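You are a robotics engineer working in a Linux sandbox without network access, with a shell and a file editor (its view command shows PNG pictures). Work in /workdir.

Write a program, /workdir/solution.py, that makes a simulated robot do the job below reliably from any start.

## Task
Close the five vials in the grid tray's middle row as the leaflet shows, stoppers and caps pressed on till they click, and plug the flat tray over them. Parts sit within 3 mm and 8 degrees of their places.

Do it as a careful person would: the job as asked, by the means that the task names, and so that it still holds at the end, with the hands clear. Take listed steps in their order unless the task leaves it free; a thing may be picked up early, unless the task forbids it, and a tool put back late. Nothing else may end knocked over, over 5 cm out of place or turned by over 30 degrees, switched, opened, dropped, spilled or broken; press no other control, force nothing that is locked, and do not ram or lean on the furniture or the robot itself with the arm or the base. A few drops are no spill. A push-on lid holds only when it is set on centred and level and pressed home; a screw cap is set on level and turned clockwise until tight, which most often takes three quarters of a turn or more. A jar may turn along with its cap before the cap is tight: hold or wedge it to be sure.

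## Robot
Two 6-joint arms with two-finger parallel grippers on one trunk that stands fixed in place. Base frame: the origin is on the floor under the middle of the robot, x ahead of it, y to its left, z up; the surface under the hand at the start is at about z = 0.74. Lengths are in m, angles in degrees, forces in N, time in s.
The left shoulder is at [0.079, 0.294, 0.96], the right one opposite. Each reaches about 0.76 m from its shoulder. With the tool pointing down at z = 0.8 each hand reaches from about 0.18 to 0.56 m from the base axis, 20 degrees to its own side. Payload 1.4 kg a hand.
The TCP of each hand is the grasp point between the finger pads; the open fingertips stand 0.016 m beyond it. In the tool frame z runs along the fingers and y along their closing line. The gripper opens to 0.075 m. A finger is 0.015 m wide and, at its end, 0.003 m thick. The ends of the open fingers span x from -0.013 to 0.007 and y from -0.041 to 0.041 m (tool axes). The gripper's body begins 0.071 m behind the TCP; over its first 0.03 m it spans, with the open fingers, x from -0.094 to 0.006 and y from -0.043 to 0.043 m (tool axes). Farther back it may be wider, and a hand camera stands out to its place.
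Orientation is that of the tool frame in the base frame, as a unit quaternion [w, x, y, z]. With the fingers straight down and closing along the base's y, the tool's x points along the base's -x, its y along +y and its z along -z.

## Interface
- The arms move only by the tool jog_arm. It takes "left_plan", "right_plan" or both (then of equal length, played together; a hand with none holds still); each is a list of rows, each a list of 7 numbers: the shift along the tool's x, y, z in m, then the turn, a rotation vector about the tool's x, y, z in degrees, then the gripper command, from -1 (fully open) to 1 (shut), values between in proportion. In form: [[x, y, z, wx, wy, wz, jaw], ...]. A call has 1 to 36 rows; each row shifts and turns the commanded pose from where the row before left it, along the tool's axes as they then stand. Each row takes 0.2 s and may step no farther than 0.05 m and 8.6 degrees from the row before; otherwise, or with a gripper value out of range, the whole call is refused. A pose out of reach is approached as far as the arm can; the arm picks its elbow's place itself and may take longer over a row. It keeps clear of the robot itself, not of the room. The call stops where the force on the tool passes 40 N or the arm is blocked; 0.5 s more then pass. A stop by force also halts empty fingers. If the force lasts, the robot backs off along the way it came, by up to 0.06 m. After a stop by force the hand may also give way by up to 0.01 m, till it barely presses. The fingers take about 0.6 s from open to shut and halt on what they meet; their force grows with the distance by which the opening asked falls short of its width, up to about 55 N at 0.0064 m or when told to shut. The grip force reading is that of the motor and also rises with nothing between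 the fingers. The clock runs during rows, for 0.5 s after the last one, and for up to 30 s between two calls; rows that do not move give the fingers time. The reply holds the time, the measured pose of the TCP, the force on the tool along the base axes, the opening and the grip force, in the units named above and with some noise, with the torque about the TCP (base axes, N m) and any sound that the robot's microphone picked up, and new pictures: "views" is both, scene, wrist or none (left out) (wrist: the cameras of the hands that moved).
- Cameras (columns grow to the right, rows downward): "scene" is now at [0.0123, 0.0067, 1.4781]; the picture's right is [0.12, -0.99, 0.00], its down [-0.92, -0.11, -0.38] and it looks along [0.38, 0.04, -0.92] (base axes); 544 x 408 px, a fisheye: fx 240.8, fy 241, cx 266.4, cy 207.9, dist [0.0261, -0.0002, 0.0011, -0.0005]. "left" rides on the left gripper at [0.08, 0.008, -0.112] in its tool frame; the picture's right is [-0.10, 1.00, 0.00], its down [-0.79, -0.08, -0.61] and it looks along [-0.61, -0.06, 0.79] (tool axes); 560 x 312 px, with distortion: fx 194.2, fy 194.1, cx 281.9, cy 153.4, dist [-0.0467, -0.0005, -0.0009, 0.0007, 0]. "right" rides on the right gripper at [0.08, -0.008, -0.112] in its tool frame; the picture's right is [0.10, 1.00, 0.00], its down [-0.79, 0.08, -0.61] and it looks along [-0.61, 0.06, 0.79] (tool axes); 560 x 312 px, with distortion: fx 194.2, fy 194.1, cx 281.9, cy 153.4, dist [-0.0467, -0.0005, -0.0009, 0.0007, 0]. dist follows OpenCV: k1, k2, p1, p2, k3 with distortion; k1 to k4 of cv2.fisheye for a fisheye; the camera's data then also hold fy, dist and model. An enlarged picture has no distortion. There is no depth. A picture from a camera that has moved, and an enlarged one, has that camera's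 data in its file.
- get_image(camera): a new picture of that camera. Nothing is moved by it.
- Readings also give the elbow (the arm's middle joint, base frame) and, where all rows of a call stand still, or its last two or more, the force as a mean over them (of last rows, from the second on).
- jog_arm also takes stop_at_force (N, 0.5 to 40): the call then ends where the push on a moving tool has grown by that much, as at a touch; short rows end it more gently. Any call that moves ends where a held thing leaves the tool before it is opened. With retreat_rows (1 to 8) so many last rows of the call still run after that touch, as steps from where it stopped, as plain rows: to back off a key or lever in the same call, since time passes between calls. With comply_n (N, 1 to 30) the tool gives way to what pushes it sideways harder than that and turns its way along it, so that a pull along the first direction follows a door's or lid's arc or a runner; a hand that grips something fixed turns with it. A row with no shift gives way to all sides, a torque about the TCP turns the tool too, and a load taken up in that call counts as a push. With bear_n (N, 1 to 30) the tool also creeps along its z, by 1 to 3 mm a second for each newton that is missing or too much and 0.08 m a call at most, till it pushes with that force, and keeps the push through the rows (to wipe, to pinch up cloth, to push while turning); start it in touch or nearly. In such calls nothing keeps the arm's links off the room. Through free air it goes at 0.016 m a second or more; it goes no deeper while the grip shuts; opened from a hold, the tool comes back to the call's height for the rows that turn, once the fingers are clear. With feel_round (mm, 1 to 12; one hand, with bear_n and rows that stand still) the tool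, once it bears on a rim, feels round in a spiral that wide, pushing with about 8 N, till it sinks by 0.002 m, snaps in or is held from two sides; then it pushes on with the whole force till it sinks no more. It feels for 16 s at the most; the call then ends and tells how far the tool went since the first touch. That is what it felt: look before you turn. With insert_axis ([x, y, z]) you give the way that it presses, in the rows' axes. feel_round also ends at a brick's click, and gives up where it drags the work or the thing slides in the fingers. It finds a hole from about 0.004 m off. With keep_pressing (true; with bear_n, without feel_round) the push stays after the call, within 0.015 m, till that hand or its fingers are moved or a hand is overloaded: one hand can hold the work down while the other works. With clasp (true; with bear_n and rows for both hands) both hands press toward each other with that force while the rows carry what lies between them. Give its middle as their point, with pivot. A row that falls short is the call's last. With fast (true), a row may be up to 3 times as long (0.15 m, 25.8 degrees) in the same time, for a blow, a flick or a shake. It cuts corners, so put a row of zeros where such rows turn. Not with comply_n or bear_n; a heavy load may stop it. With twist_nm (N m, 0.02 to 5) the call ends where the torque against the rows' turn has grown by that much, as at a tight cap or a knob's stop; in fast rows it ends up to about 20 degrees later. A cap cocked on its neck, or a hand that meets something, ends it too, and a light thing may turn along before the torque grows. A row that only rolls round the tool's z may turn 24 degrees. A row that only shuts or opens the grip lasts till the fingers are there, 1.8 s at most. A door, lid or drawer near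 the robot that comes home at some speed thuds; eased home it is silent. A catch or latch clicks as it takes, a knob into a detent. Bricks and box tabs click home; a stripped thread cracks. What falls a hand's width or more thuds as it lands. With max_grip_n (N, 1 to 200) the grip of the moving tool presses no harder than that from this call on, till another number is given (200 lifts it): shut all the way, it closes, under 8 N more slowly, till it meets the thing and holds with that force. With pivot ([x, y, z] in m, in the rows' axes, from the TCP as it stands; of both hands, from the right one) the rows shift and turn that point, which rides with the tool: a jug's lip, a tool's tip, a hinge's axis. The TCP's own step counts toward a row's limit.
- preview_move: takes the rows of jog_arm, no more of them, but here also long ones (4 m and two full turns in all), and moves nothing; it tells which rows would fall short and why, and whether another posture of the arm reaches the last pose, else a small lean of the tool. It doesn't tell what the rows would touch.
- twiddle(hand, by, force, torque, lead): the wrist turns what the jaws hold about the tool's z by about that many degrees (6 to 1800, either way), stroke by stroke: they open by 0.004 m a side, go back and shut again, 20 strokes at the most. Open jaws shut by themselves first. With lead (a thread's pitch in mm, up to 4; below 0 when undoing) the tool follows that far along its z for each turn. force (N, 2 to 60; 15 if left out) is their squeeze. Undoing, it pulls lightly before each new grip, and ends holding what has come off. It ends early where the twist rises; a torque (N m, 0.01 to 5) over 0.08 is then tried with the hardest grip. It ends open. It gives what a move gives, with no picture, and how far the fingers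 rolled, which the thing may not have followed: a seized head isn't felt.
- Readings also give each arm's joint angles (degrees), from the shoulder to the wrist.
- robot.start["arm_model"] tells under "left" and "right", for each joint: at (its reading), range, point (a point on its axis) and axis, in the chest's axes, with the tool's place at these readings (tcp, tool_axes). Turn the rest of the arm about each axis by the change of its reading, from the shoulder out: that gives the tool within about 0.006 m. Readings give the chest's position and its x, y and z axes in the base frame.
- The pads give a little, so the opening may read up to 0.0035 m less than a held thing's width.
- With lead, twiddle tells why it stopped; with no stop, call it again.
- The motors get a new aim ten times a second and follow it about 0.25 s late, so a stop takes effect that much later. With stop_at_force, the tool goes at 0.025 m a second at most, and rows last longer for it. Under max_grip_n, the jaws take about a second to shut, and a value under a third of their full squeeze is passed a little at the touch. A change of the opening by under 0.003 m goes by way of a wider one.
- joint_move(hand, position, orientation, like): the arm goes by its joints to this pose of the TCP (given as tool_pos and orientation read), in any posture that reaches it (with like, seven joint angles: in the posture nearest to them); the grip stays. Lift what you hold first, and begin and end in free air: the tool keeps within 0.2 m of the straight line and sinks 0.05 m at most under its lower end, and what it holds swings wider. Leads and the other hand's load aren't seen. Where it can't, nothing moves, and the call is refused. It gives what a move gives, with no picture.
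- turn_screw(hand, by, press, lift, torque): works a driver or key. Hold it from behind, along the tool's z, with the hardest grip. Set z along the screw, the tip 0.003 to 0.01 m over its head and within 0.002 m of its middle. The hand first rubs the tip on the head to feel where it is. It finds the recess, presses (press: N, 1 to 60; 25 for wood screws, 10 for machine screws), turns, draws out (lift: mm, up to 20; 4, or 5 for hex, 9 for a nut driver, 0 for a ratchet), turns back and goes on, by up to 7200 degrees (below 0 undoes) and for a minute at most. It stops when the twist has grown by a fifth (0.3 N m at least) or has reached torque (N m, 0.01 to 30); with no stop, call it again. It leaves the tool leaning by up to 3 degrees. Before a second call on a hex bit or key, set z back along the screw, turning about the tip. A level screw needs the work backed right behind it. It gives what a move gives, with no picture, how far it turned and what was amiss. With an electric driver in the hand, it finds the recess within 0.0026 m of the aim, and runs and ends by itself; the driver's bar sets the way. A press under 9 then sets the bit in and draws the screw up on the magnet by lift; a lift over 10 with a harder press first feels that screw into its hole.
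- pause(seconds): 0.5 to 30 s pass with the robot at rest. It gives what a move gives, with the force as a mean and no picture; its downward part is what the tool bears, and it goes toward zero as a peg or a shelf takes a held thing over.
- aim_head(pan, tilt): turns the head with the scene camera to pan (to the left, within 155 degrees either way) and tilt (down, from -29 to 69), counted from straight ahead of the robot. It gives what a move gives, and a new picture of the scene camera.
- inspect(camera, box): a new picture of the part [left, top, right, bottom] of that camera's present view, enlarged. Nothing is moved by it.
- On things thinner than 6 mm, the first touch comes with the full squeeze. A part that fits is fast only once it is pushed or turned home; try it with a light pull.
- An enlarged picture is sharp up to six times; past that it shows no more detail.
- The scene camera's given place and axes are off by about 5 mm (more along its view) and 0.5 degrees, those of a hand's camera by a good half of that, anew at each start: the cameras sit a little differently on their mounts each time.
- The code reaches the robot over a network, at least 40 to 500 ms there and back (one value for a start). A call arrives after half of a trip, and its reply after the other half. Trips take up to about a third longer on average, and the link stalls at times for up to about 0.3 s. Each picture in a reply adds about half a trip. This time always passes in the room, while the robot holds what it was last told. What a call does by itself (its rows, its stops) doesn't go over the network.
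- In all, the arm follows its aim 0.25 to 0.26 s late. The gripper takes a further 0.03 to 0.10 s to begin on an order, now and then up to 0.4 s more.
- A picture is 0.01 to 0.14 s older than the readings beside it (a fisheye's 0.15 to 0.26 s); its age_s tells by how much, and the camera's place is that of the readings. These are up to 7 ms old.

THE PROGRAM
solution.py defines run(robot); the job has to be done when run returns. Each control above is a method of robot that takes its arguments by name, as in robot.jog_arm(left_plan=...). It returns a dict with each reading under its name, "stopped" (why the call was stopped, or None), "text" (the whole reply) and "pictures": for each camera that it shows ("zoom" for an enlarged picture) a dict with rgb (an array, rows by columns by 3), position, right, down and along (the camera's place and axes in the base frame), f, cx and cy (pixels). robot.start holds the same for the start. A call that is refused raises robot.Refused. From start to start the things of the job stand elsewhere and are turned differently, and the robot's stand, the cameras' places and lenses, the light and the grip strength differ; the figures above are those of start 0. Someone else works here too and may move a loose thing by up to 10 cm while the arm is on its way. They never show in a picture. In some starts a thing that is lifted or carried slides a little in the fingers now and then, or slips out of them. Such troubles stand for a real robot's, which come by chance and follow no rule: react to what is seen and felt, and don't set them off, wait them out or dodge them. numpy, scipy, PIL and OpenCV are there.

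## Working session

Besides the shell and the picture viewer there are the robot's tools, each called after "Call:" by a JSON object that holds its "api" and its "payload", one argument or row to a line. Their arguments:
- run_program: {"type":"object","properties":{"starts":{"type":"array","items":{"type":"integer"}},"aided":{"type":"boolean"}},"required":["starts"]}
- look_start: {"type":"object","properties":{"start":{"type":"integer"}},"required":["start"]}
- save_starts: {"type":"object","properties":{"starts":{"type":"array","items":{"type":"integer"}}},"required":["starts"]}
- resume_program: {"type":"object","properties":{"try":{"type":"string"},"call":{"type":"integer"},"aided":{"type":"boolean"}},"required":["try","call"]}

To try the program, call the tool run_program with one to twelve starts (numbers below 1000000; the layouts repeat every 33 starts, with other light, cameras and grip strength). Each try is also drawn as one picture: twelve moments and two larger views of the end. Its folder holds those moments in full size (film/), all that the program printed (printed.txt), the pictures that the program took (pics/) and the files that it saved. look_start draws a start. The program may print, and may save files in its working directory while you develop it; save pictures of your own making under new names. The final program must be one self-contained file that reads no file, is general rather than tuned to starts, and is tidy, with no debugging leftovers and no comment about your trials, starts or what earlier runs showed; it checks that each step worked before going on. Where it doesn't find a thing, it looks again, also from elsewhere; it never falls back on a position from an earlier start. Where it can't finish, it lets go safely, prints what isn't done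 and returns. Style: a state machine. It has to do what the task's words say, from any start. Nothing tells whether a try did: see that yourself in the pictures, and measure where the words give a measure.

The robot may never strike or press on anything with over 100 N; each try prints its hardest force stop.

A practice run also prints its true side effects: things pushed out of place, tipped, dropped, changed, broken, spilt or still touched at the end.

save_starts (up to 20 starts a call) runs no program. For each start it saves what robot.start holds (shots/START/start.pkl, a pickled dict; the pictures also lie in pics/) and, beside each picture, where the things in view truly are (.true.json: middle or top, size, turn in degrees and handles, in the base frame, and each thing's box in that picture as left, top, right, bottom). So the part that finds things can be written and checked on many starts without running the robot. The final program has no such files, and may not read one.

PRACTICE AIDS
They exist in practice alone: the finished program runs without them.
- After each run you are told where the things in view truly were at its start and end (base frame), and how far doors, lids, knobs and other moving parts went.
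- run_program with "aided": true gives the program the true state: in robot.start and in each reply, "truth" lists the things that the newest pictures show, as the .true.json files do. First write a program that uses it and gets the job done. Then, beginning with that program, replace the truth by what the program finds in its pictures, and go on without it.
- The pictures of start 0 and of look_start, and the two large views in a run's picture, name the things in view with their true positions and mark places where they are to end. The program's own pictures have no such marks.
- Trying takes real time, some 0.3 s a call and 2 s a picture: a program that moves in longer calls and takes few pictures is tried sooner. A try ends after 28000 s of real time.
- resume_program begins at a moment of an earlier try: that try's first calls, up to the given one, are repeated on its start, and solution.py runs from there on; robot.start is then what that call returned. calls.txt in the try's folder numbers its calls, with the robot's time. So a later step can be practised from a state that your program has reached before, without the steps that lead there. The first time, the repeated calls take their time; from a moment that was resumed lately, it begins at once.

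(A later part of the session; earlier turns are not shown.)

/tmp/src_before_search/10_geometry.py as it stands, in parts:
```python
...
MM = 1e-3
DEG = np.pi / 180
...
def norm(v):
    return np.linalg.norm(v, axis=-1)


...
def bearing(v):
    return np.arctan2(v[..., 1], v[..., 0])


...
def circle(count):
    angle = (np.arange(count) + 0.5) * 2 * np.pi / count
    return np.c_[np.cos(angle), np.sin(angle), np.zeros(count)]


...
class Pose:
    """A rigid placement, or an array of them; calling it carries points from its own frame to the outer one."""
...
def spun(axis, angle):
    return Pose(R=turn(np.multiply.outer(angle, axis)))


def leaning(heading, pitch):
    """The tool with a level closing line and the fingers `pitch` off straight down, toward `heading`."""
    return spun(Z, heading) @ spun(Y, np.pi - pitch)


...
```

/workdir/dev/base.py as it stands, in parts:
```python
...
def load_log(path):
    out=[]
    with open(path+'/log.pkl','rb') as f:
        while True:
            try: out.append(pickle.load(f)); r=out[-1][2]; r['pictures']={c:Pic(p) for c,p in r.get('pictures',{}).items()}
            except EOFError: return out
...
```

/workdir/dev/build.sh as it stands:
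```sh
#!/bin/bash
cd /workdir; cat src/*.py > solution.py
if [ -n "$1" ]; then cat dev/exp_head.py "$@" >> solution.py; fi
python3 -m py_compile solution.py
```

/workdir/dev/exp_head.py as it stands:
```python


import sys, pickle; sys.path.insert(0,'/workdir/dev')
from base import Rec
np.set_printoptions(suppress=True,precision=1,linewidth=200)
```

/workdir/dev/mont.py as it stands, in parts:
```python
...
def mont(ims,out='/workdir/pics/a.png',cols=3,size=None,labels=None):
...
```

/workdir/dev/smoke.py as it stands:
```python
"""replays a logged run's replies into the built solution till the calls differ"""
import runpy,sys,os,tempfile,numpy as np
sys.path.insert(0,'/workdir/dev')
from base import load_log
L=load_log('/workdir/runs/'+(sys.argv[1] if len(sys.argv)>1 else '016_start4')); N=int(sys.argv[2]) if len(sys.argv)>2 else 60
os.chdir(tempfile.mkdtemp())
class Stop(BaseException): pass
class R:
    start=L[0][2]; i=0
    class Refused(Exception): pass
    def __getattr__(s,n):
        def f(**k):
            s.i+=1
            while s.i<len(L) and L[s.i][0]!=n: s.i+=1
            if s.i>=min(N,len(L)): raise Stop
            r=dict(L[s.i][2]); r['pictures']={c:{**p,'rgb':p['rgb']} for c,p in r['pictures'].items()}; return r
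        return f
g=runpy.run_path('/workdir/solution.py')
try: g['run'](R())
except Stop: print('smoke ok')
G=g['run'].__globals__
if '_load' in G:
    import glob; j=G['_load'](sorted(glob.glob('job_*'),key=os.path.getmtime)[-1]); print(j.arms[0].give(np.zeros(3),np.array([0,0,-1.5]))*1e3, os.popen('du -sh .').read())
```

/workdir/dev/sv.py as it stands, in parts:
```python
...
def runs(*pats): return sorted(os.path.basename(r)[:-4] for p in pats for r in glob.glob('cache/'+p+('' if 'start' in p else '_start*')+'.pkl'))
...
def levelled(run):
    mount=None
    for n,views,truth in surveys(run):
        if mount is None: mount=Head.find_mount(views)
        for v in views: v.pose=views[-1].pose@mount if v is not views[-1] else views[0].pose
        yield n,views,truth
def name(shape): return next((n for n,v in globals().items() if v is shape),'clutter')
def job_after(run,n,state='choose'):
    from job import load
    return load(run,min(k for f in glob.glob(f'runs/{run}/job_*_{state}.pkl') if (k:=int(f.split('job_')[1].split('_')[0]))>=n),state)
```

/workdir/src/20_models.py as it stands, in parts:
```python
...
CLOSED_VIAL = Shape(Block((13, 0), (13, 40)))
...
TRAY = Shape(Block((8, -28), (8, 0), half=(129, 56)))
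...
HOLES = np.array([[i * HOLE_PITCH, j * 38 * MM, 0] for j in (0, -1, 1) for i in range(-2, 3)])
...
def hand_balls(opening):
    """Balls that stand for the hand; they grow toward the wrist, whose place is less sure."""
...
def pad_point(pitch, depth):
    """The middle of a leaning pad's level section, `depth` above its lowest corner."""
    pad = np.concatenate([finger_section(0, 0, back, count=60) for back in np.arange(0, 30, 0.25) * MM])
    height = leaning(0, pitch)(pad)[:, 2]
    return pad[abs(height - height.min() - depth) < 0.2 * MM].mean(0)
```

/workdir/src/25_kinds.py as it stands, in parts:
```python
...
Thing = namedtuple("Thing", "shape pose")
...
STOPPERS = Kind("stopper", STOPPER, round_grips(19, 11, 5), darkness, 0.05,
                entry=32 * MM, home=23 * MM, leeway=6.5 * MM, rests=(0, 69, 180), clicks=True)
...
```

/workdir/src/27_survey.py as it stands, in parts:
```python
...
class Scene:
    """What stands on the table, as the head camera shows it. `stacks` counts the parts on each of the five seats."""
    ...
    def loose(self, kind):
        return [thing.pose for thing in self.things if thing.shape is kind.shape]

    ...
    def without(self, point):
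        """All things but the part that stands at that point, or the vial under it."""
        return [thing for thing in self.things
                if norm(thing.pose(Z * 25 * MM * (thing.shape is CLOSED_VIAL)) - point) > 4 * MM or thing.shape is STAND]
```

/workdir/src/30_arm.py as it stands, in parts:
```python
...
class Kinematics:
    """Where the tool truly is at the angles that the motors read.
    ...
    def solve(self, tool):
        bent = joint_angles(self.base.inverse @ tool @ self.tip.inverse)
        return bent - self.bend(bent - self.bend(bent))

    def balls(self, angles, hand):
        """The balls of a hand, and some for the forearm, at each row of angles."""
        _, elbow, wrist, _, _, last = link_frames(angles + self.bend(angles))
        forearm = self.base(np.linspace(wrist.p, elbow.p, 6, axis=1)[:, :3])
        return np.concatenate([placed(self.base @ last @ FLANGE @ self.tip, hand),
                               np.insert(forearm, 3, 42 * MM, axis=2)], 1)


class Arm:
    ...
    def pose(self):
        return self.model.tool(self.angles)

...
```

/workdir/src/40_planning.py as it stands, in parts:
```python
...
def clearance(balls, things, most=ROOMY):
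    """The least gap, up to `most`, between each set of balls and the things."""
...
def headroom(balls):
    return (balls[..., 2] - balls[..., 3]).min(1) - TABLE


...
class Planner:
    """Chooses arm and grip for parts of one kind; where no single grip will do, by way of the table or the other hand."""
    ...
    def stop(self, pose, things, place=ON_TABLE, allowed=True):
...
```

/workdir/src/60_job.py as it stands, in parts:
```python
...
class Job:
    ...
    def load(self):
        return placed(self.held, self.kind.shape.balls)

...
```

View /workdir/pics/a.png

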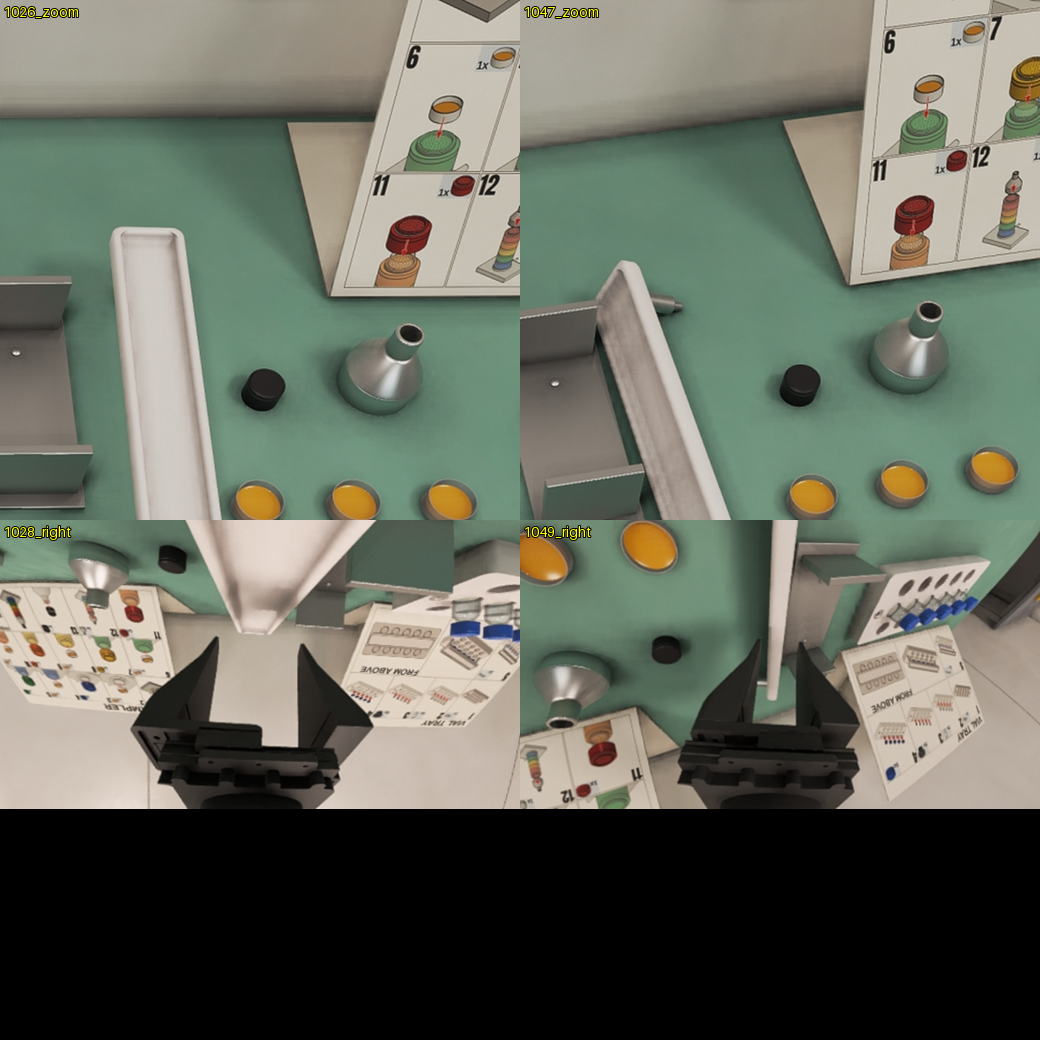

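```bash
cd /workdir/dev; export OMP_NUM_THREADS=1 OPENBLAS_NUM_THREADS=1; cat sv.py t48.py t50.py job.py env.py; ls ../cache | head -80 | tr '\n' ' '; ls ../runs/024_start19 | tr '\n' ' ' | cut -c1-1500
```

```text
from env import *
import pickle
from base import Pic
def surveys(run):
    for n,pics,truth in pickle.load(open(f'cache/{run}.pkl','rb')): yield n,[View(Pic(p)) for p in pics],truth
def runs(*pats): return sorted(os.path.basename(r)[:-4] for p in pats for r in glob.glob('cache/'+p+('' if 'start' in p else '_start*')+'.pkl'))
def rigid_miss(a,b):
    a,b=a[:,0]+1j*a[:,1],b[:,0]+1j*b[:,1]; f=((b-b.mean())*np.conj(a-a.mean())).sum(); f/=abs(f)
    return abs((a-a.mean())*f-(b-b.mean()))
def levelled(run):
    mount=None
    for n,views,truth in surveys(run):
        if mount is None: mount=Head.find_mount(views)
        for v in views: v.pose=views[-1].pose@mount if v is not views[-1] else views[0].pose
        yield n,views,truth
def name(shape): return next((n for n,v in globals().items() if v is shape),'clutter')
def job_after(run,n,state='choose'):
    from job import load
    return load(run,min(k for f in glob.glob(f'runs/{run}/job_*_{state}.pkl') if (k:=int(f.split('job_')[1].split('_')[0]))>=n),state)
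"""t48.py RUN:n ... : levelled survey drawn"""
from sv import *
ims=[];lab=[]
for a in sys.argv[1:]:
    run,m=a.split(':')
    n,views,truth=[s for s in levelled(run) if s[0]<=int(m)][-1]
    S=Scene(views,np.ones(5)*(n>400)); v=S.map; im=v.rgb.clip(0,255).astype('uint8')
    for sh,p in S.things[1:]: draw(v,p(sh.outline(p.inverse(v.pose.p))[0])[::3],(255,0,0) if name(sh)!='clutter' else (255,255,0),im)
    ims.append(im[::-1,::-1][40:600,150:1000]); lab.append(a)
mont(ims,cols=2,size=850,labels=lab)
"""t50.py RUN:n kind [x y]: best grips with their limiting things"""
from sv import *
from job import load
for a in sys.argv[2:]:
    run,m=a.split(':'); kind={k.name:k for k in (*SMALL_PARTS,COVERS)}[sys.argv[1]]
    n,views,truth=[s for s in levelled(run) if s[0]<=int(m)][-1]
    j=job_after(run,n); S=Scene(views,j.stacks); pose=max(S.loose(kind),key=lambda p:p.p[0]); things=S.without(pose.p); G=kind.grips
    print(a,pose.p*1e3,'tray',S.tray.p*1e3)
    for arm in j.arms:
        tools=Pose.stack([(pose@kind.turns)[None]@G.poses[:,None]]); gi=np.repeat(np.arange(len(G.poses)),kind.symmetry)
        q=arm.model.solve(tools); ok=np.flatnonzero(slack(q)>0); rows=[]
        for i in ok:
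            b=arm.model.balls(q[i][None],hand_balls(G.widths[gi[i]]+FINGER_PLAY))
            if headroom(b)[0]<-.006: continue
            g={'table':headroom(b)[0]+.003}
            for t in things: g[name(t.shape)]=min(g.get(name(t.shape),1),clearance(b,[t])[0])
            rows.append((min(g.values()),i,{k:round(v*1e3,1) for k,v in g.items() if v<.01}))
        for g,i,d in sorted(rows,key=lambda r:-r[0])[:4]: print('  ',arm.side,G.widths[gi[i]],'tip',tools[i](Z*FINGER_TIP)*1e3,'pitch %.0f head %.0f'%(180-tools[i].tilt/DEG,bearing(tools[i].axis)/DEG),'slack %.0f lifted %.0f'%(slack(q[i])/DEG,slack(arm.model.solve(tools[i]+Z*.04))/DEG),*[f'{k} {v}' for k,v in d.items()])
"""load(run,n,state): a pickled job, with the current src"""
from env import *
import env,gzip,pickle
class _R: pass
def load(run,n,state):
    class U(pickle.Unpickler):
        def persistent_load(s,i):
            if isinstance(i,tuple): m=TableMap.__new__(TableMap); m.__dict__.update(i[1]); return m
            return _R if i=='robot' else getattr(env,i)
    with gzip.open(f'runs/{run}/job_{n}_{state}.pkl','rb') as f: return U(f).load()
def name(shape): return next((n for n,v in vars(env).items() if v is shape),'clutter')
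import sys,glob; sys.path.insert(0,'/workdir/dev')
import os; os.chdir("/workdir"); os.path.exists("pics/a.png") and os.remove("pics/a.png")
from base import load_log,quat_R
from mont import mont
from plot import plot
for _f in sorted(glob.glob('/workdir/src/*.py')): exec(compile(open(_f).read(),_f,'exec'))
np.set_printoptions(suppress=True,precision=int(os.environ.get("P",1)),linewidth=200)
def draw(v,pts,col=(255,0,0),im=None,k=1):
    if im is None: im=cv2.resize(v.rgb.astype('uint8'),None,fx=k,fy=k,interpolation=cv2.INTER_CUBIC)
    for p in (v.project(pts)+.5)*k-.5:
        if abs(p).max()<1e4: cv2.circle(im,(int(round(p[0])),int(round(p[1]))),1,col,-1)
    return im
def extra(r):
    return [l for l in r['text'].split('\n') if not l.startswith(('t:','left_','right_','chest','head pan')) and 'allow a turn' not in l and 'times; it has' not in l]
from base import load_notes
def matches(run,**o):
    L=load_log('runs/'+run)
    for w,d in load_notes('runs/'+run):
        if w!='match' or any(d[k] not in o[k].split(',') for k in o): continue
        v=View(list(L[d['n']][2]['pictures'].values())[0],Pose(*d['cam'])); v.tool=Pose(*d['tool'])
        v.clear=np.unpackbits(d['clear'])[:v.clear.size].reshape(v.clear.shape)
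        yield v,Pose(*d['guess']),Pose(*d['pose']),d
024_start11.pkl 024_start12.pkl 024_start13.pkl 024_start15.pkl 024_start17.pkl 024_start18.pkl 024_start19.pkl 024_start6.pkl 024_start8.pkl 024_start9.pkl 029_start0.pkl 029_start1.pkl 029_start10.pkl 029_start13.pkl 029_start14.pkl 029_start16.pkl 029_start2.pkl 029_start3.pkl 029_start4.pkl 029_start5.pkl 029_start7.pkl 031_start1.pkl 031_start33.pkl 031_start34.pkl 031_start36.pkl 031_start38.pkl 031_start40.pkl 031_start41.pkl 031_start42.pkl 031_start43.pkl 031_start46.pkl 031_start47.pkl 031_start49.pkl solution_033.py calls.txt film film.png job_0_survey.pkl job_107_choose.pkl job_107_pick.pkl job_125_carry.pkl job_128_align.pkl job_163_survey.pkl job_172_choose.pkl job_172_pick.pkl job_185_carry.pkl job_188_align.pkl job_222_survey.pkl job_231_choose.pkl job_231_pick.pkl job_244_carry.pkl job_247_align.pkl job_26_survey.pkl job_290_recover.pkl job_292_survey.pkl job_301_choose.pkl job_301_set_down.pkl job_320_survey.pkl job_329_choose.pkl job_329_pick.pkl job_341_carry.pkl job_344_align.pkl job_377_survey.pkl job_386_choose.pkl job_386_pick.pkl job_399_set_down.pkl job_415_survey.pkl job_424_choose.pkl job_424_pick.pkl job_440_carry.pkl job_443_align.pkl job_475_survey.pkl job_484_choose.pkl job_484_pick.pkl job_498_carry.pkl job_501_align.pkl job_50_survey.pkl job_523_press.pkl job_537_survey.pkl job_545_choose.pkl job_545_pick.pkl job_559_carry.pkl job_562_align.pkl job_581_align.pkl job_58_choose.pkl job_58_pick.pkl job_604_align.pkl job_632_press.pkl job_647_survey.pkl job_656_choose.pkl job_656_pick.pkl job_668_carry.pkl job_671_align.pkl job_696_press.pkl job_70_carry.pkl job_712_survey.pkl job_720_choose.pkl job_720_pick.pkl job_739_carry.pkl job_73_align.pkl job_742_align.pkl job_759_align.pkl job_780_press.pkl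 job_794_survey.pkl job_802_choose.pkl job_802_recover.pkl job_802_survey.pkl job_809_choose.pkl job_809_recover.pkl job_809_survey.pkl job_816_choose.pkl job_816_recover.pkl job_816_survey.pkl job_823_choose.pkl job_823_recover.pkl job_823_survey.pkl job_830_choose.pkl job_
```

Call:
{"api": "look_start", "payload": {
  "start": 19
}}

```text
t: 0.0
left_tool_pos: [0.2791, 0.4288, 0.9606]
left_orientation: [-0.006, -0.005, 1.0, 0.002]
left_ft_force: [0.8, 0.7, -0.6]
left_wrist_torque: [0.01, 0.03, -0.01]
left_gripper_width: 0.0749
left_gripper_force: 0.1
left_joint angles: [-25.9, 5.3, 0.0, 103.6, 71.7, 90.5, -25.2]
left_elbow: [0.1006, 0.3212, 1.2221]
right_tool_pos: [0.2936, -0.1598, 0.9923]
right_orientation: [0.002, -0.005, 1.0, 0.004]
right_ft_force: [0.0, -0.3, -0.5]
right_wrist_torque: [-0.01, 0.0, 0.03]
right_gripper_width: 0.075
right_gripper_force: 0.2
right_joint angles: [26.7, 8.1, 0.0, 93.0, 78.4, 89.7, 26.1]
right_elbow: [0.1114, -0.2702, 1.2221]
chest position: [-0.0, -0.0, 0.9601]
chest axes: [[1.0, 0.0, 0.0], [0.0, 1.0, 0.0], [0.0, 0.0, 1.0]]
head pan, tilt: [0.2, 68.8]
pictures: runs/034_start19/pics/000_scene.png, runs/034_start19/pics/000_right.png, runs/034_start19/pics/000_left.png
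```

```bash
cd /workdir/dev; export OMP_NUM_THREADS=1 OPENBLAS_NUM_THREADS=1; python3 t50.py stopper 024_start19:810; python3 t48.py 024_start19:60 024_start19:810
```

```text
024_start19:810 [712.2  -0.1 740. ] tray [618.3 -75.2 768. ]
```

View /workdir/pics/a.png

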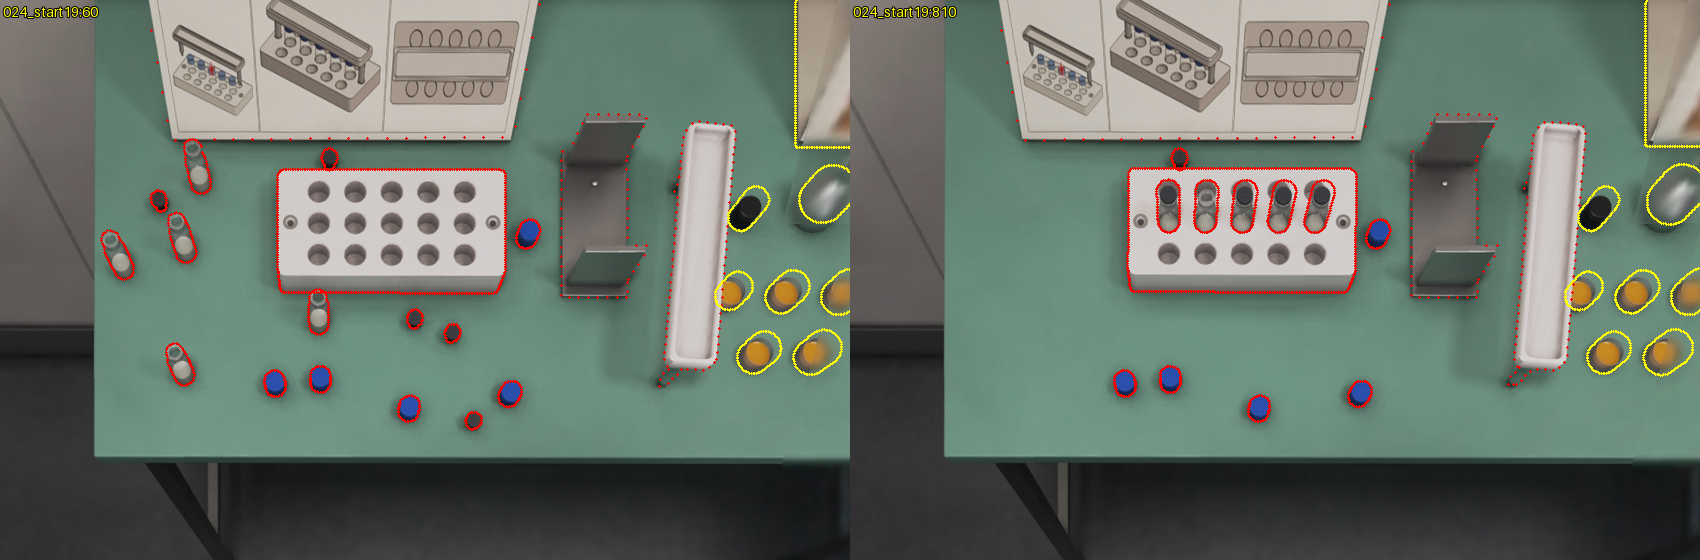

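```bash
cd /workdir/dev; export OMP_NUM_THREADS=1 OPENBLAS_NUM_THREADS=1; cat > t51.py <<'E'
from sv import *
run='024_start19'
L=load_log('runs/'+run); print(L[0][2]['arm_model']['left']['range'])
n,views,truth=[s for s in levelled(run) if s[0]<=810][-1]
j=job_after(run,n); S=Scene(views,j.stacks); pose=max(S.loose(STOPPERS),key=lambda p:p.p[0]); things=S.without(pose.p)
print([t['centre'] for t in truth if 'stopper' in t['name'] and t['centre'][0]>.69],[t['centre'] for t in truth if 'grid' in t['name']])
for arm in j.arms:
  print(arm.side,arm.base,arm.model.base.p,norm((pose.p-arm.model.base.p)[:2]), arm.model.errors[:6]/DEG)
  for pitch in (50,52.5,55,57.5,60):
    for roll in (0,20,-20):
      out=[]
      for h in (-20,-10,0,10,20):
        pp=pad_point(50*DEG,5*MM)
        tool=leaning(bearing(pose.p-arm.base)+h*DEG,pitch*DEG)@spun(Z,roll*DEG)@Pose(-pp)+(pose.p+Z*11*MM)
        q=arm.model.solve(tool[None]); b=arm.model.balls(q,hand_balls(33*MM))
        miss=norm(arm.model.tool(q).p-tool.p)[0]
        out.append('e%.0f m%.0f T%.0f t%.0f v%.0f'%(q[0,2]/DEG,miss/MM,headroom(b)[0]/MM,clearance(b,[t for t in things if t.shape is TRAY])[0]/MM,clearance(b,[t for t in things if t.shape is CLOSED_VIAL])[0]/MM))
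      if arm.side=='left' or roll==0: print(pitch,roll,' | '.join(out))
E
python3 t51.py
```

```text
[[-148.0, 173.0], [-88.0, 118.0], [0.0, 0.0], [2.0, 175.0], [-88.0, 88.0], [2.0, 178.0], [-118.0, 118.0]]
[[0.715, 0.005, 0.746]] [[0.621, -0.07, 0.754]]
left [0.1 0.3 1. ] [0.1 0.3 1. ] 0.7189017793632724 [-0.4  0.1  0.1  0.6  0.6  2. ]
50 0 e-77 m29 T5 t-14 v-15 | e-77 m21 T5 t-13 v-8 | e-77 m19 T5 t-9 v-4 | e-77 m21 T5 t-9 v-9 | e-77 m28 T5 t-9 v-10
50 20 e-77 m21 T0 t-15 v-8 | e-77 m17 T-0 t-15 v-8 | e-77 m17 T0 t-15 v-2 | e-77 m23 T0 t-15 v-13 | e-77 m33 T0 t-15 v-9
50 -20 e-77 m34 T0 t-14 v-9 | e-77 m23 T0 t-8 v3 | e-77 m17 T0 t-7 v-1 | e-77 m16 T-0 t-10 v-0 | e-77 m20 T0 t-10 v1
52.5 0 e-77 m21 T5 t-14 v-9 | e-77 m13 T5 t-10 v-9 | e-77 m11 T5 t-14 v0 | e-77 m13 T5 t-12 v-8 | e-77 m20 T5 t-8 v-12
52.5 20 e-77 m13 T-0 t-14 v-10 | e-77 m9 T-0 t-11 v-15 | e-77 m9 T-0 t-11 v-1 | e-77 m15 T-0 t-11 v-8 | e-77 m26 T0 t-16 v-10
52.5 -20 e-77 m26 T0 t-11 v-4 | e-77 m15 T0 t-9 v0 | e-77 m9 T-0 t-15 v4 | e-77 m8 T-0 t-10 v4 | e-77 m12 T-0 t-11 v2
55 0 e-77 m14 T2 t-11 v-9 | e-77 m6 T2 t-5 v-6 | e-77 m3 T2 t-18 v2 | e-77 m5 T2 t-19 v-6 | e-77 m13 T2 t-9 v-6
55 20 e-77 m6 T-0 t-12 v-11 | e-77 m1 T-1 t-11 v-12 | e-77 m2 T-1 t-11 v-1 | e-77 m7 T-0 t-14 v-6 | e-77 m18 T0 t-12 v-11
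55 -20 e-77 m19 T0 t-8 v-2 | e-77 m8 T-0 t-15 v1 | e-77 m1 T-1 t-21 v6 | e-77 m0 T-1 t-16 v3 | e-77 m5 T-0 t-14 v-2
57.5 0 e-77 m7 T-5 t-7 v-10 | e-67 m0 T-6 t-7 v-3 | e-61 m0 T-6 t-19 v-3 | e-66 m0 T-6 t-20 v-4 | e-77 m6 T-5 t-16 v-2
57.5 20 e-69 m0 T-4 t-10 v-7 | e-59 m0 T-4 t-10 v-13 | e-60 m0 T-4 t-10 v-2 | e-77 m0 T-4 t-18 v-7 | e-77 m11 T-4 t-13 v-16
57.5 -20 e-77 m12 T-4 t-5 v-5 | e-77 m1 T-4 t-21 v5 | e-59 m0 T-4 t-20 v2 | e-58 m0 T-4 t-17 v1 | e-66 m0 T-4 t-18 v-6
60 0 e-77 m0 T-13 t-8 v-8 | e-56 m0 T-13 t-8 v-5 | e-53 m0 T-13 t-18 v-2 | e-55 m0 T-13 t-23 v-7 | e-70 m0 T-13 t-23 v-5
60 20 e-57 m0 T-11 t-12 v-8 | e-51 m0 T-11 t-12 v-12 | e-52 m0 T-11 t-12 v-3 | e-59 m0 T-11 t-18 v-8 | e-77 m5 T-11 t-19 v-11
60 -20 e-77 m6 T-11 t-4 v-7 | e-59 m0 T-11 t-20 v3 | e-51 m0 T-11 t-20 v-2 | e-51 m0 T-11 t-19 v-2 | e-56 m0 T-11 t-19 v-5
right [ 0.1 -0.3  1. ] [ 0.  -0.3  1. ] 0.7277356709131828 [-0.1 -0.8  0.3 -1.1 -1.   2.9]
50 0 e-77 m37 T5 t-14 v-10 | e-77 m30 T5 t-14 v-8 | e-77 m28 T5 t-14 v-10 | e-77 m31 T5 t-14 v-9 | e-77 m38 T5 t-15 v-3
52.5 0 e-77 m29 T5 t-10 v-11 | e-77 m22 T5 t-10 v-10 | e-77 m20 T5 t-16 v-8 | e-77 m23 T5 t-19 v-8 | e-77 m30 T5 t-19 v0
55 0 e-77 m22 T2 t-10 v-10 | e-77 m14 T2 t-11 v-8 | e-77 m12 T2 t-23 v-13 | e-77 m15 T2 t-24 v-4 | e-77 m23 T2 t-24 v-4
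57.5 0 e-77 m14 T-5 t-11 v-5 | e-77 m7 T-5 t-18 v-4 | e-77 m5 T-5 t-20 v-12 | e-77 m8 T-5 t-24 v-9 | e-77 m16 T-5 t-23 v-7
60 0 e-77 m8 T-12 t-16 v-5 | e-77 m0 T-13 t-23 v-7 | e-66 m0 T-13 t-23 v-10 | e-77 m1 T-13 t-23 v-14 | e-77 m9 T-12 t-22 v-10
```

```bash
cd /workdir/dev; export OMP_NUM_THREADS=1 OPENBLAS_NUM_THREADS=1; cat t46.py plot.py; nproc; df -h /workdir | tail -1
```

```text
"""cache first + cover surveys of runs"""
from env import *
import pickle
os.makedirs('cache',exist_ok=True)
for run in sorted(os.path.basename(r) for p in sys.argv[1:] for r in glob.glob('runs/'+p+'_start*')):
    L=load_log('runs/'+run); out=[]
    for i,(n,k,r) in enumerate(L):
        if n=='aim_head' and i+6<len(L) and L[i+6][0]=='inspect':
            T={}
            for j in range(i,i+7):
                for t in L[j][2].get('truth') or []: T[(t['name'],tuple(np.round(t['centre'],2)))]=t
            out.append((i,[{k:dict.__getitem__(p,k) for k in p} for j in range(i,i+7) for p in L[j][2]['pictures'].values()],list(T.values())))
    pickle.dump(out,open(f'cache/{run}.pkl','wb'))
import numpy as np, cv2
COL=[(220,0,0),(0,150,0),(0,0,255),(200,120,0),(160,0,160),(0,160,160),(0,0,0)]
def plot(Y,title='',X=None,w=420,h=260,dots=True):
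    Y=np.array(Y,float); Y=Y[:,None] if Y.ndim==1 else Y; X=np.arange(len(Y)) if X is None else np.array(X)
    im=np.full((h,w,3),255,'uint8'); lo,hi=np.nanmin(Y),np.nanmax(Y)+1e-9
    f=lambda x,y:(int(45+(x-X.min())/(np.ptp(X)+1e-9)*(w-55)),int(h-18-(y-lo)/(hi-lo)*(h-40)))
    for v in np.linspace(lo,hi,5): cv2.line(im,f(X.min(),v),f(X.max(),v),(225,)*3); cv2.putText(im,f'{v:.2f}',(0,f(0,v)[1]+4),0,0.38,(0,0,0))
    for v in np.linspace(X.min(),X.max(),4): cv2.putText(im,f'{v:.1f}',(f(v,0)[0]-25,h-3),0,0.38,(0,0,0))
    for k in range(Y.shape[1]):
        P=np.array([f(x,y) for x,y in zip(X,Y[:,k])]); cv2.polylines(im,[P],False,COL[k%7],1,cv2.LINE_AA)
        if dots:
            for p in P: cv2.circle(im,tuple(map(int,p)),1,COL[k%7],-1)
    cv2.putText(im,title,(50,14),0,0.45,(0,0,0)); return im
1
/dev/vda        252G   20G   62G  24% /
```

```bash
cd /workdir/dev; export OMP_NUM_THREADS=1 OPENBLAS_NUM_THREADS=1; time python3 t46.py 032; cat > t52.py <<'E'
"""first survey of every layout -> cache/scenes.pkl, scatter"""
from sv import *
done={}
for run in runs('032','031','029','024'):
    k=int(run.split('start')[1])%33
    if k in done: continue
    n,views,truth=next(levelled(run))
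    try: S=Scene(views,np.zeros(5))
    except Exception as e: print(run,e); continue
    done[k]=(run,[(name(s),p.p,p.R) for s,p in S.things if name(s)!='clutter'])
pickle.dump(done,open('cache/scenes.p','wb'))
E
time python3 t52.py; cat > t53.py <<'E'
from sv import *
D=pickle.load(open('cache/scenes.p','rb')); ims=[np.full((520,900,3),255,'uint8') for _ in range(2)]
for k,(run,T) in sorted(D.items()):
    tray=[p for n,p,R in T if n=='TRAY'][0]
    for n,p,R in T:
        col={'VIAL':(0,150,0),'STOPPER':(0,0,0),'CAP':(0,0,255),'TRAY':(255,0,0),'LEAFLET':(255,150,0),'STAND':(150,150,150)}.get(n)
        if col:
            for im,q in zip(ims,(p-[.52,0,0],p-tray+[.05,0,0])):
                c=(int(450-q[1]*900),int(260-q[0]*900)); cv2.circle(im,c,3,col,-1)
                if n in('VIAL','STOPPER','CAP') and (p[0]>.64 or p[0]>tray[0]+.05): cv2.putText(im,str(k),c,0,.4,col)
cv2.rectangle(ims[1],(450-123,215-58),(450+123,215+58),(255,0,0))
for s in (-1,1): cv2.circle(ims[0],(int(450-s*.3*900),int(260+.46*900)),int(.68*900),(200,0,200))
print(len(D)); mont(ims,cols=1)
E
python3 t53.py
```

```text
32
real	0m2.876s
user	0m1.552s
sys	0m0.380s

real	1m19.490s
user	1m18.946s
sys	0m1.668s
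```

View /workdir/pics/a.png

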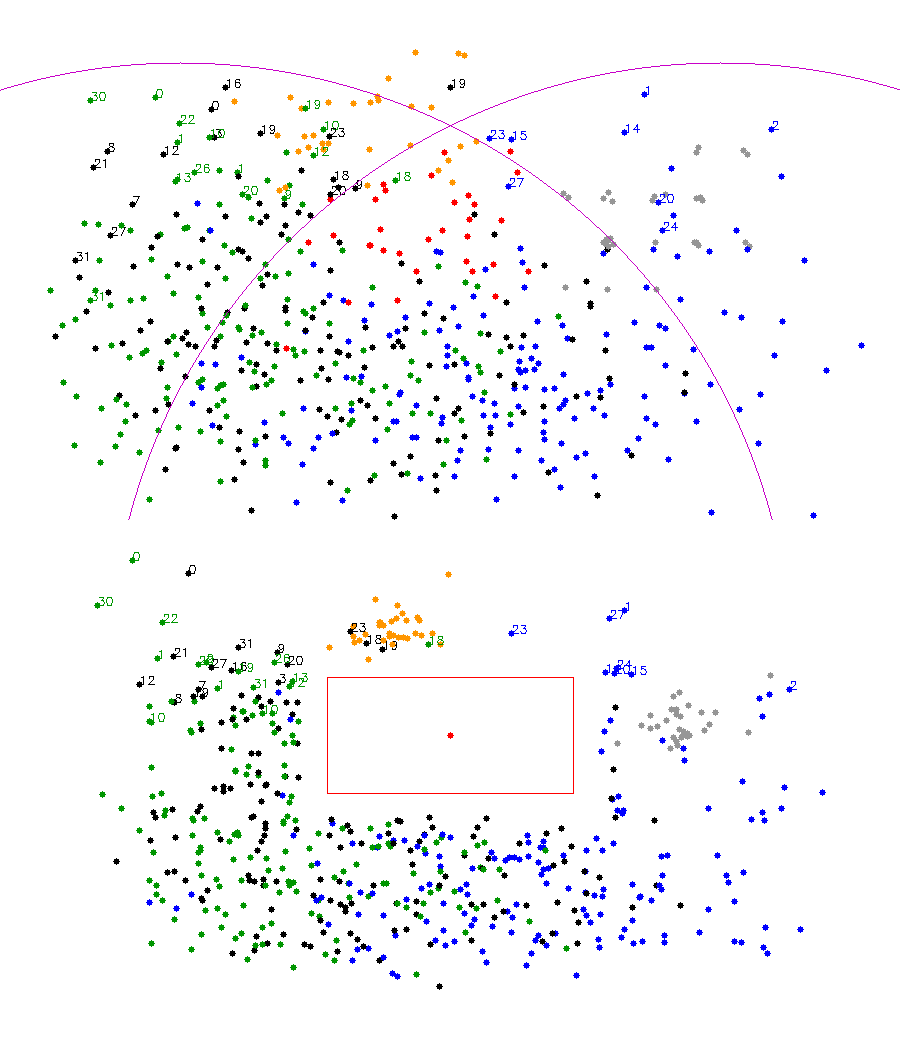

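```bash
cd /workdir/dev; export OMP_NUM_THREADS=1 OPENBLAS_NUM_THREADS=1; cat > t54.py <<'E'
from sv import *
D=pickle.load(open('cache/scenes.p','rb'))
j=job_after('032_start20',60)
for a in j.arms: a.model=Kinematics(a.base)
tot=[]
for k,(run,T) in sorted(D.items()):
    fixed={n:Thing(globals()[n],Pose(p,R)) for n,p,R in T if n in('TRAY','LEAFLET','STAND','COVER','TRUNK')}
    tray=fixed['TRAY'].pose; out=[]
    for dx,dy in [(.1,y) for y in (-.12,-.06,0,.06,.12)]:
        p=tray([dy,-dx,-.028])
        if p[0]>.72 or clearance(np.r_[p+Z*.01,.01][None,None],fixed.values())[0]<.012: continue
        P=Planner(None,STOPPERS,[],j.arms,0,0); c=[]
        for full,shift in ((0,0),(1,0),(0,.04),(1,.04)):
            t=tray+-shift*X
            things=[v for n,v in fixed.items() if n!='TRAY']+[Thing(TRAY,t)]+[Thing(CLOSED_VIAL,t@Pose(h)) for h in HOLES[:5*full]]
            c.append(P.stop(Pose(p),things).costs.min())
        out.append('/'.join('%.0f'%x for x in c)); tot.append(c)
    print(k,tray.p[:2]*1e3,*out)
tot=np.array(tot); print(len(tot),np.isfinite(tot).mean(0).round(2).tolist(),(tot<12).mean(0).round(2).tolist())
E
time python3 t54.py
```

```text
0 [507.  -25.4] 0/0/0/0
1 [565.5 -21.9] 2/2/0/0 6/6/1/1 8/12/3/inf 9/9/1/1 2/2/0/0
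2 [614.1  20.7]
3 [597.8  71.4]
4 [527.4  56.2] 1/1/0/0 0/0/0/0
5 [475.4  58.3] 0/0/0/0 1/1/0/0 0/0/0/0 0/0/0/0 0/0/0/0
6 [587.1  83.1]
7 [530.4  73.7]
8 [603.9  74.3]
9 [507.7 -86.9] 0/0/0/0 0/1/0/0 0/0/0/0 1/1/0/0 1/1/0/0
10 [641.  -67.3]
11 [518.3 -17.9]
12 [582. -27.] 10/10/1/1 2/2/0/0
13 [547.2 129.3]
14 [591.8 -21. ]
15 [586.9 132.3]
16 [639.8   6.7]
17 [539.6 157.6]
18 [507.4  36.7] 0/0/0/0 2/2/0/0 2/2/0/0 1/1/0/0 0/0/0/0
19 [617.1 -74.9] 4/4/0/0 19/19/8/8 inf/inf/inf/inf inf/inf/inf/inf 11/11/4/4
20 [515.1 -48.5] 0/0/0/0 0/1/0/0 2/2/0/0 2/2/0/0 1/1/0/0
21 [535.6  89.4] 0/0/0/0
22 [546.6 -19.4]
23 [542.7  23.6] 2/2/0/0 6/6/0/0 3/3/1/1 2/2/0/0 1/1/0/0
24 [479.1 -50.6] 0/0/0/0 0/1/0/1 1/1/0/0 0/0/0/0
25 [564.3 -57.7] 9/10/1/inf 3/3/0/0 1/1/0/0
26 [535.8  88.6] 1/1/0/0
27 [472.7 112.3] 0/0/0/0 0/1/0/0 0/0/0/0
28 [553.8  76.8]
29 [583.3  -5.3]
30 [552.6   8. ] 10/11/2/inf
31 [421.9 181.2] 0/0/0/0 0/0/0/0 0/0/0/0 0/0/0/0 0/0/0/0
58 [0.97, 0.97, 0.97, 0.91] [0.95, 0.95, 0.97, 0.91]
real	0m7.268s
user	0m7.120s
sys	0m0.144s
```

```bash
cd /workdir; export OMP_NUM_THREADS=1 OPENBLAS_NUM_THREADS=1; dev/build.sh dev/trace.py && python3 dev/smoke.py 031_start43 30 | tail -3
```

```text
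smoke ok
[ 0.8 -0.1 -1.8 -2.8 -0.9  0. ] 3.7M	.
```

Call:
{"api": "run_program", "payload": {
  "starts": [74,76,82,69,75,66,67,79,51,39,45,48],
  "aided": true
}}

```text
start 74: the program ran to its end; ended at 1267 s after 994 calls; force stops 0; side effects: none; picture: runs/035_start74/film.png
truly, at the start (base frame, m): long white grid tray middle [0.607, 0.071, 0.754], turned -90.0 degrees; powder vial middle [0.524, 0.388, 0.764], turned 69.0 degrees; powder vial middle [0.35, 0.247, 0.764], turned 56.0 degrees; powder vial middle [0.539, 0.248, 0.764], turned -124.0 degrees; powder vial middle [0.419, 0.302, 0.764], turned 27.0 degrees; powder vial middle [0.34, 0.11, 0.764], turned -13.0 degrees; flat white cover tray middle [0.677, -0.104, 0.774], turned 2.0 degrees; blue vial cap middle [0.403, 0.002, 0.747], turned 53.0 degrees; long grey stopper middle [0.511, 0.13, 0.746], turned 36.0 degrees; blue vial cap middle [0.481, -0.029, 0.747], turned -159.0 degrees; long grey stopper middle [0.447, 0.216, 0.746], turned 148.0 degrees; blue vial cap middle [0.448, -0.236, 0.747], turned -129.0 degrees; long grey stopper middle [0.55, 0.323, 0.746], turned -21.0 degrees; blue vial cap middle [0.425, -0.098, 0.747], turned 146.0 degrees; long grey stopper middle [0.495, 0.206, 0.746], turned -83.0 degrees; blue vial cap middle [0.458, 0.046, 0.747], turned -74.0 degrees
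truly, at the end (base frame, m): long white grid tray middle [0.609, 0.072, 0.754], turned -90.0 degrees; powder vial middle [0.609, 0.028, 0.776], turned 24.0 degrees; powder vial middle [0.609, 0.115, 0.776], turned -3.0 degrees; powder vial middle [0.609, -0.016, 0.776], turned -114.0 degrees; powder vial middle [0.609, 0.072, 0.776], turned -63.0 degrees; powder vial middle [0.609, 0.16, 0.776], turned -62.0 degrees; flat white cover tray middle [0.609, 0.072, 0.791], turned -90.0 degrees; blue vial cap middle [0.609, 0.115, 0.8], turned -7.0 degrees; blue vial cap middle [0.609, 0.072, 0.8], turned 161.0 degrees; blue vial cap middle [0.609, -0.016, 0.8], turned -18.0 degrees; blue vial cap middle [0.609, 0.028, 0.8], turned 116.0 degrees; blue vial cap middle [0.609, 0.16, 0.8], turned -135.0 degrees; agar dish middle [0.425, -0.445, 0.746], turned 90.0 degrees; agar dish middle [0.425, -0.375, 0.746], turned 90.0 degrees; agar dish middle [0.5, -0.48, 0.746], turned 90.0 degrees; agar dish middle [0.5, -0.41, 0.746], turned 90.0 degrees
                                                                                                                                                                                                                                                                                                                                                                                                                                                                                                                                                                                                                                                                                                                                                                                                                                                                                                                                                                                                                                                                                                                                                                                                                                                                                                                                                                                          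                                                                                                                                                                                                                                                                                                                                                                                                                                                                                                                                                                                                                                                                                                                                                                                                                                                                                                                                                                                                                                                                                                                          
END; [3 3 3 3 3]; True; {'pick': 16, 'insert': 16, 'press': 5, 'hand_over': 1}

start 76: the program ran to its end; ended at 1511 s after 1174 calls; force stops 0; side effects: none; picture: runs/035_start76/film.png
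truly, at the start (base frame, m): long white grid tray middle [0.64, -0.067, 0.754], turned -86.0 degrees; powder vial middle [0.654, 0.267, 0.764], turned 101.0 degrees; powder vial middle [0.663, 0.141, 0.764], turned 0.0 degrees; powder vial middle [0.437, -0.034, 0.764], turned 47.0 degrees; powder vial middle [0.413, 0.172, 0.764], turned 160.0 degrees; powder vial middle [0.456, -0.121, 0.764], turned -117.0 degrees; flat white cover tray middle [0.562, -0.35, 0.78], turned -14.0 degrees; long grey stopper middle [0.559, 0.211, 0.746], turned -129.0 degrees; blue vial cap middle [0.487, -0.218, 0.747], turned 77.0 degrees; long grey stopper middle [0.443, 0.049, 0.746], turned -146.0 degrees; blue vial cap middle [0.422, -0.457, 0.747], turned 67.0 degrees; long grey stopper middle [0.53, -0.175, 0.746], turned 90.0 degrees; blue vial cap middle [0.567, -0.248, 0.747], turned 72.0 degrees; long grey stopper middle [0.471, 0.14, 0.746], turned 165.0 degrees; blue vial cap middle [0.526, 0.011, 0.747], turned -84.0 degrees; long grey stopper middle [0.514, 0.054, 0.746], turned -158.0 degrees
truly, at the end (base frame, m): long white grid tray middle [0.646, -0.072, 0.754], turned -87.0 degrees; powder vial middle [0.641, 0.016, 0.776], turned 79.0 degrees; powder vial middle [0.644, -0.028, 0.776], turned 13.0 degrees; powder vial middle [0.646, -0.071, 0.776], turned 1.0 degrees; powder vial middle [0.649, -0.116, 0.776], turned 62.0 degrees; powder vial middle [0.652, -0.159, 0.776], turned -86.0 degrees; flat white cover tray middle [0.646, -0.072, 0.791], turned 93.0 degrees; blue vial cap middle [0.646, -0.071, 0.8], turned 119.0 degrees; blue vial cap middle [0.649, -0.116, 0.8], turned 40.0 degrees; blue vial cap middle [0.644, -0.028, 0.8], turned 114.0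 degrees; blue vial cap middle [0.641, 0.016, 0.8], turned -71.0 degrees; blue vial cap middle [0.652, -0.159, 0.8], turned 5.0 degrees; agar dish middle [0.475, -0.525, 0.746], turned 90.0 degrees; agar dish middle [0.475, -0.595, 0.746], turned 90.0 degrees
                                                                                                                                                                                                                                                                                                                                                                                                                                                                                                                                                                                                                                                                                                                                                                                                                                                                                                                                                                                                                                                                                                                                                                                                                                                                                                                                                                                                                                                                                                                                                                                                                                                                                                                                                                                                                                                                                                                                                                                                                                                                                                                                                                                                                            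                                                                                                                                                                                                                                      
END; [3 3 3 3 3]; True; {'pick': 17, 'insert': 23, 'press': 5, 'hand_over': 1}; #256 pick: ('the vial is not where it was seen')

start 82: the program ran to its end; ended at 1378 s after 1057 calls; force stops 0; side effects: none; picture: runs/035_start82/film.png
truly, at the start (base frame, m): long white grid tray middle [0.638, 0.008, 0.754], turned -84.0 degrees; powder vial middle [0.527, 0.244, 0.764], turned 41.0 degrees; powder vial middle [0.475, 0.183, 0.764], turned 165.0 degrees; powder vial middle [0.638, 0.183, 0.764], turned 146.0 degrees; powder vial middle [0.489, -0.029, 0.764], turned -87.0 degrees; powder vial middle [0.404, 0.225, 0.764], turned 26.0 degrees; flat white cover tray middle [0.685, -0.206, 0.767], turned 170.0 degrees; long grey stopper middle [0.465, 0.279, 0.746], turned -119.0 degrees; blue vial cap middle [0.527, 0.017, 0.747], turned 87.0 degrees; blue vial cap middle [0.417, -0.27, 0.747], turned 109.0 degrees; blue vial cap middle [0.394, -0.083, 0.747], turned -169.0 degrees; long grey stopper middle [0.435, -0.041, 0.746], turned 93.0 degrees; blue vial cap middle [0.473, 0.12, 0.747], turned -156.0 degrees; long grey stopper middle [0.429, -0.135, 0.746], turned -88.0 degrees; blue vial cap middle [0.387, 0.117, 0.747], turned 160.0 degrees
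truly, at the end (base frame, m): long white grid tray middle [0.641, 0.008, 0.754], turned -85.0 degrees; powder vial middle [0.637, 0.052, 0.776], turned 16.0 degrees; powder vial middle [0.633, 0.096, 0.776], turned -145.0 degrees; powder vial middle [0.641, 0.008, 0.776], turned 178.0 degrees; powder vial middle [0.649, -0.079, 0.776], turned -130.0 degrees; powder vial middle [0.644, -0.035, 0.776], turned -28.0 degrees; flat white cover tray middle [0.641, 0.009, 0.791], turned 95.0 degrees; blue vial cap middle [0.641, 0.008, 0.8], turned 43.0 degrees; blue vial cap middle [0.644, -0.035, 0.8], turned 45.0 degrees; blue vial cap middle [0.637, 0.052, 0.8], turned 156.0 degrees; blue vial cap middle [0.633, 0.096, 0.8], turned 129.0 degrees; long grey stopper middle [0.644, -0.035, 0.798], turned -52.0 degrees; blue vial cap middle [0.649, -0.079, 0.8], turned 146.0 degrees; agar dish middle [0.475, -0.545, 0.746], turned 90.0 degrees; agar dish middle [0.475, -0.475, 0.746], turned 90.0 degrees
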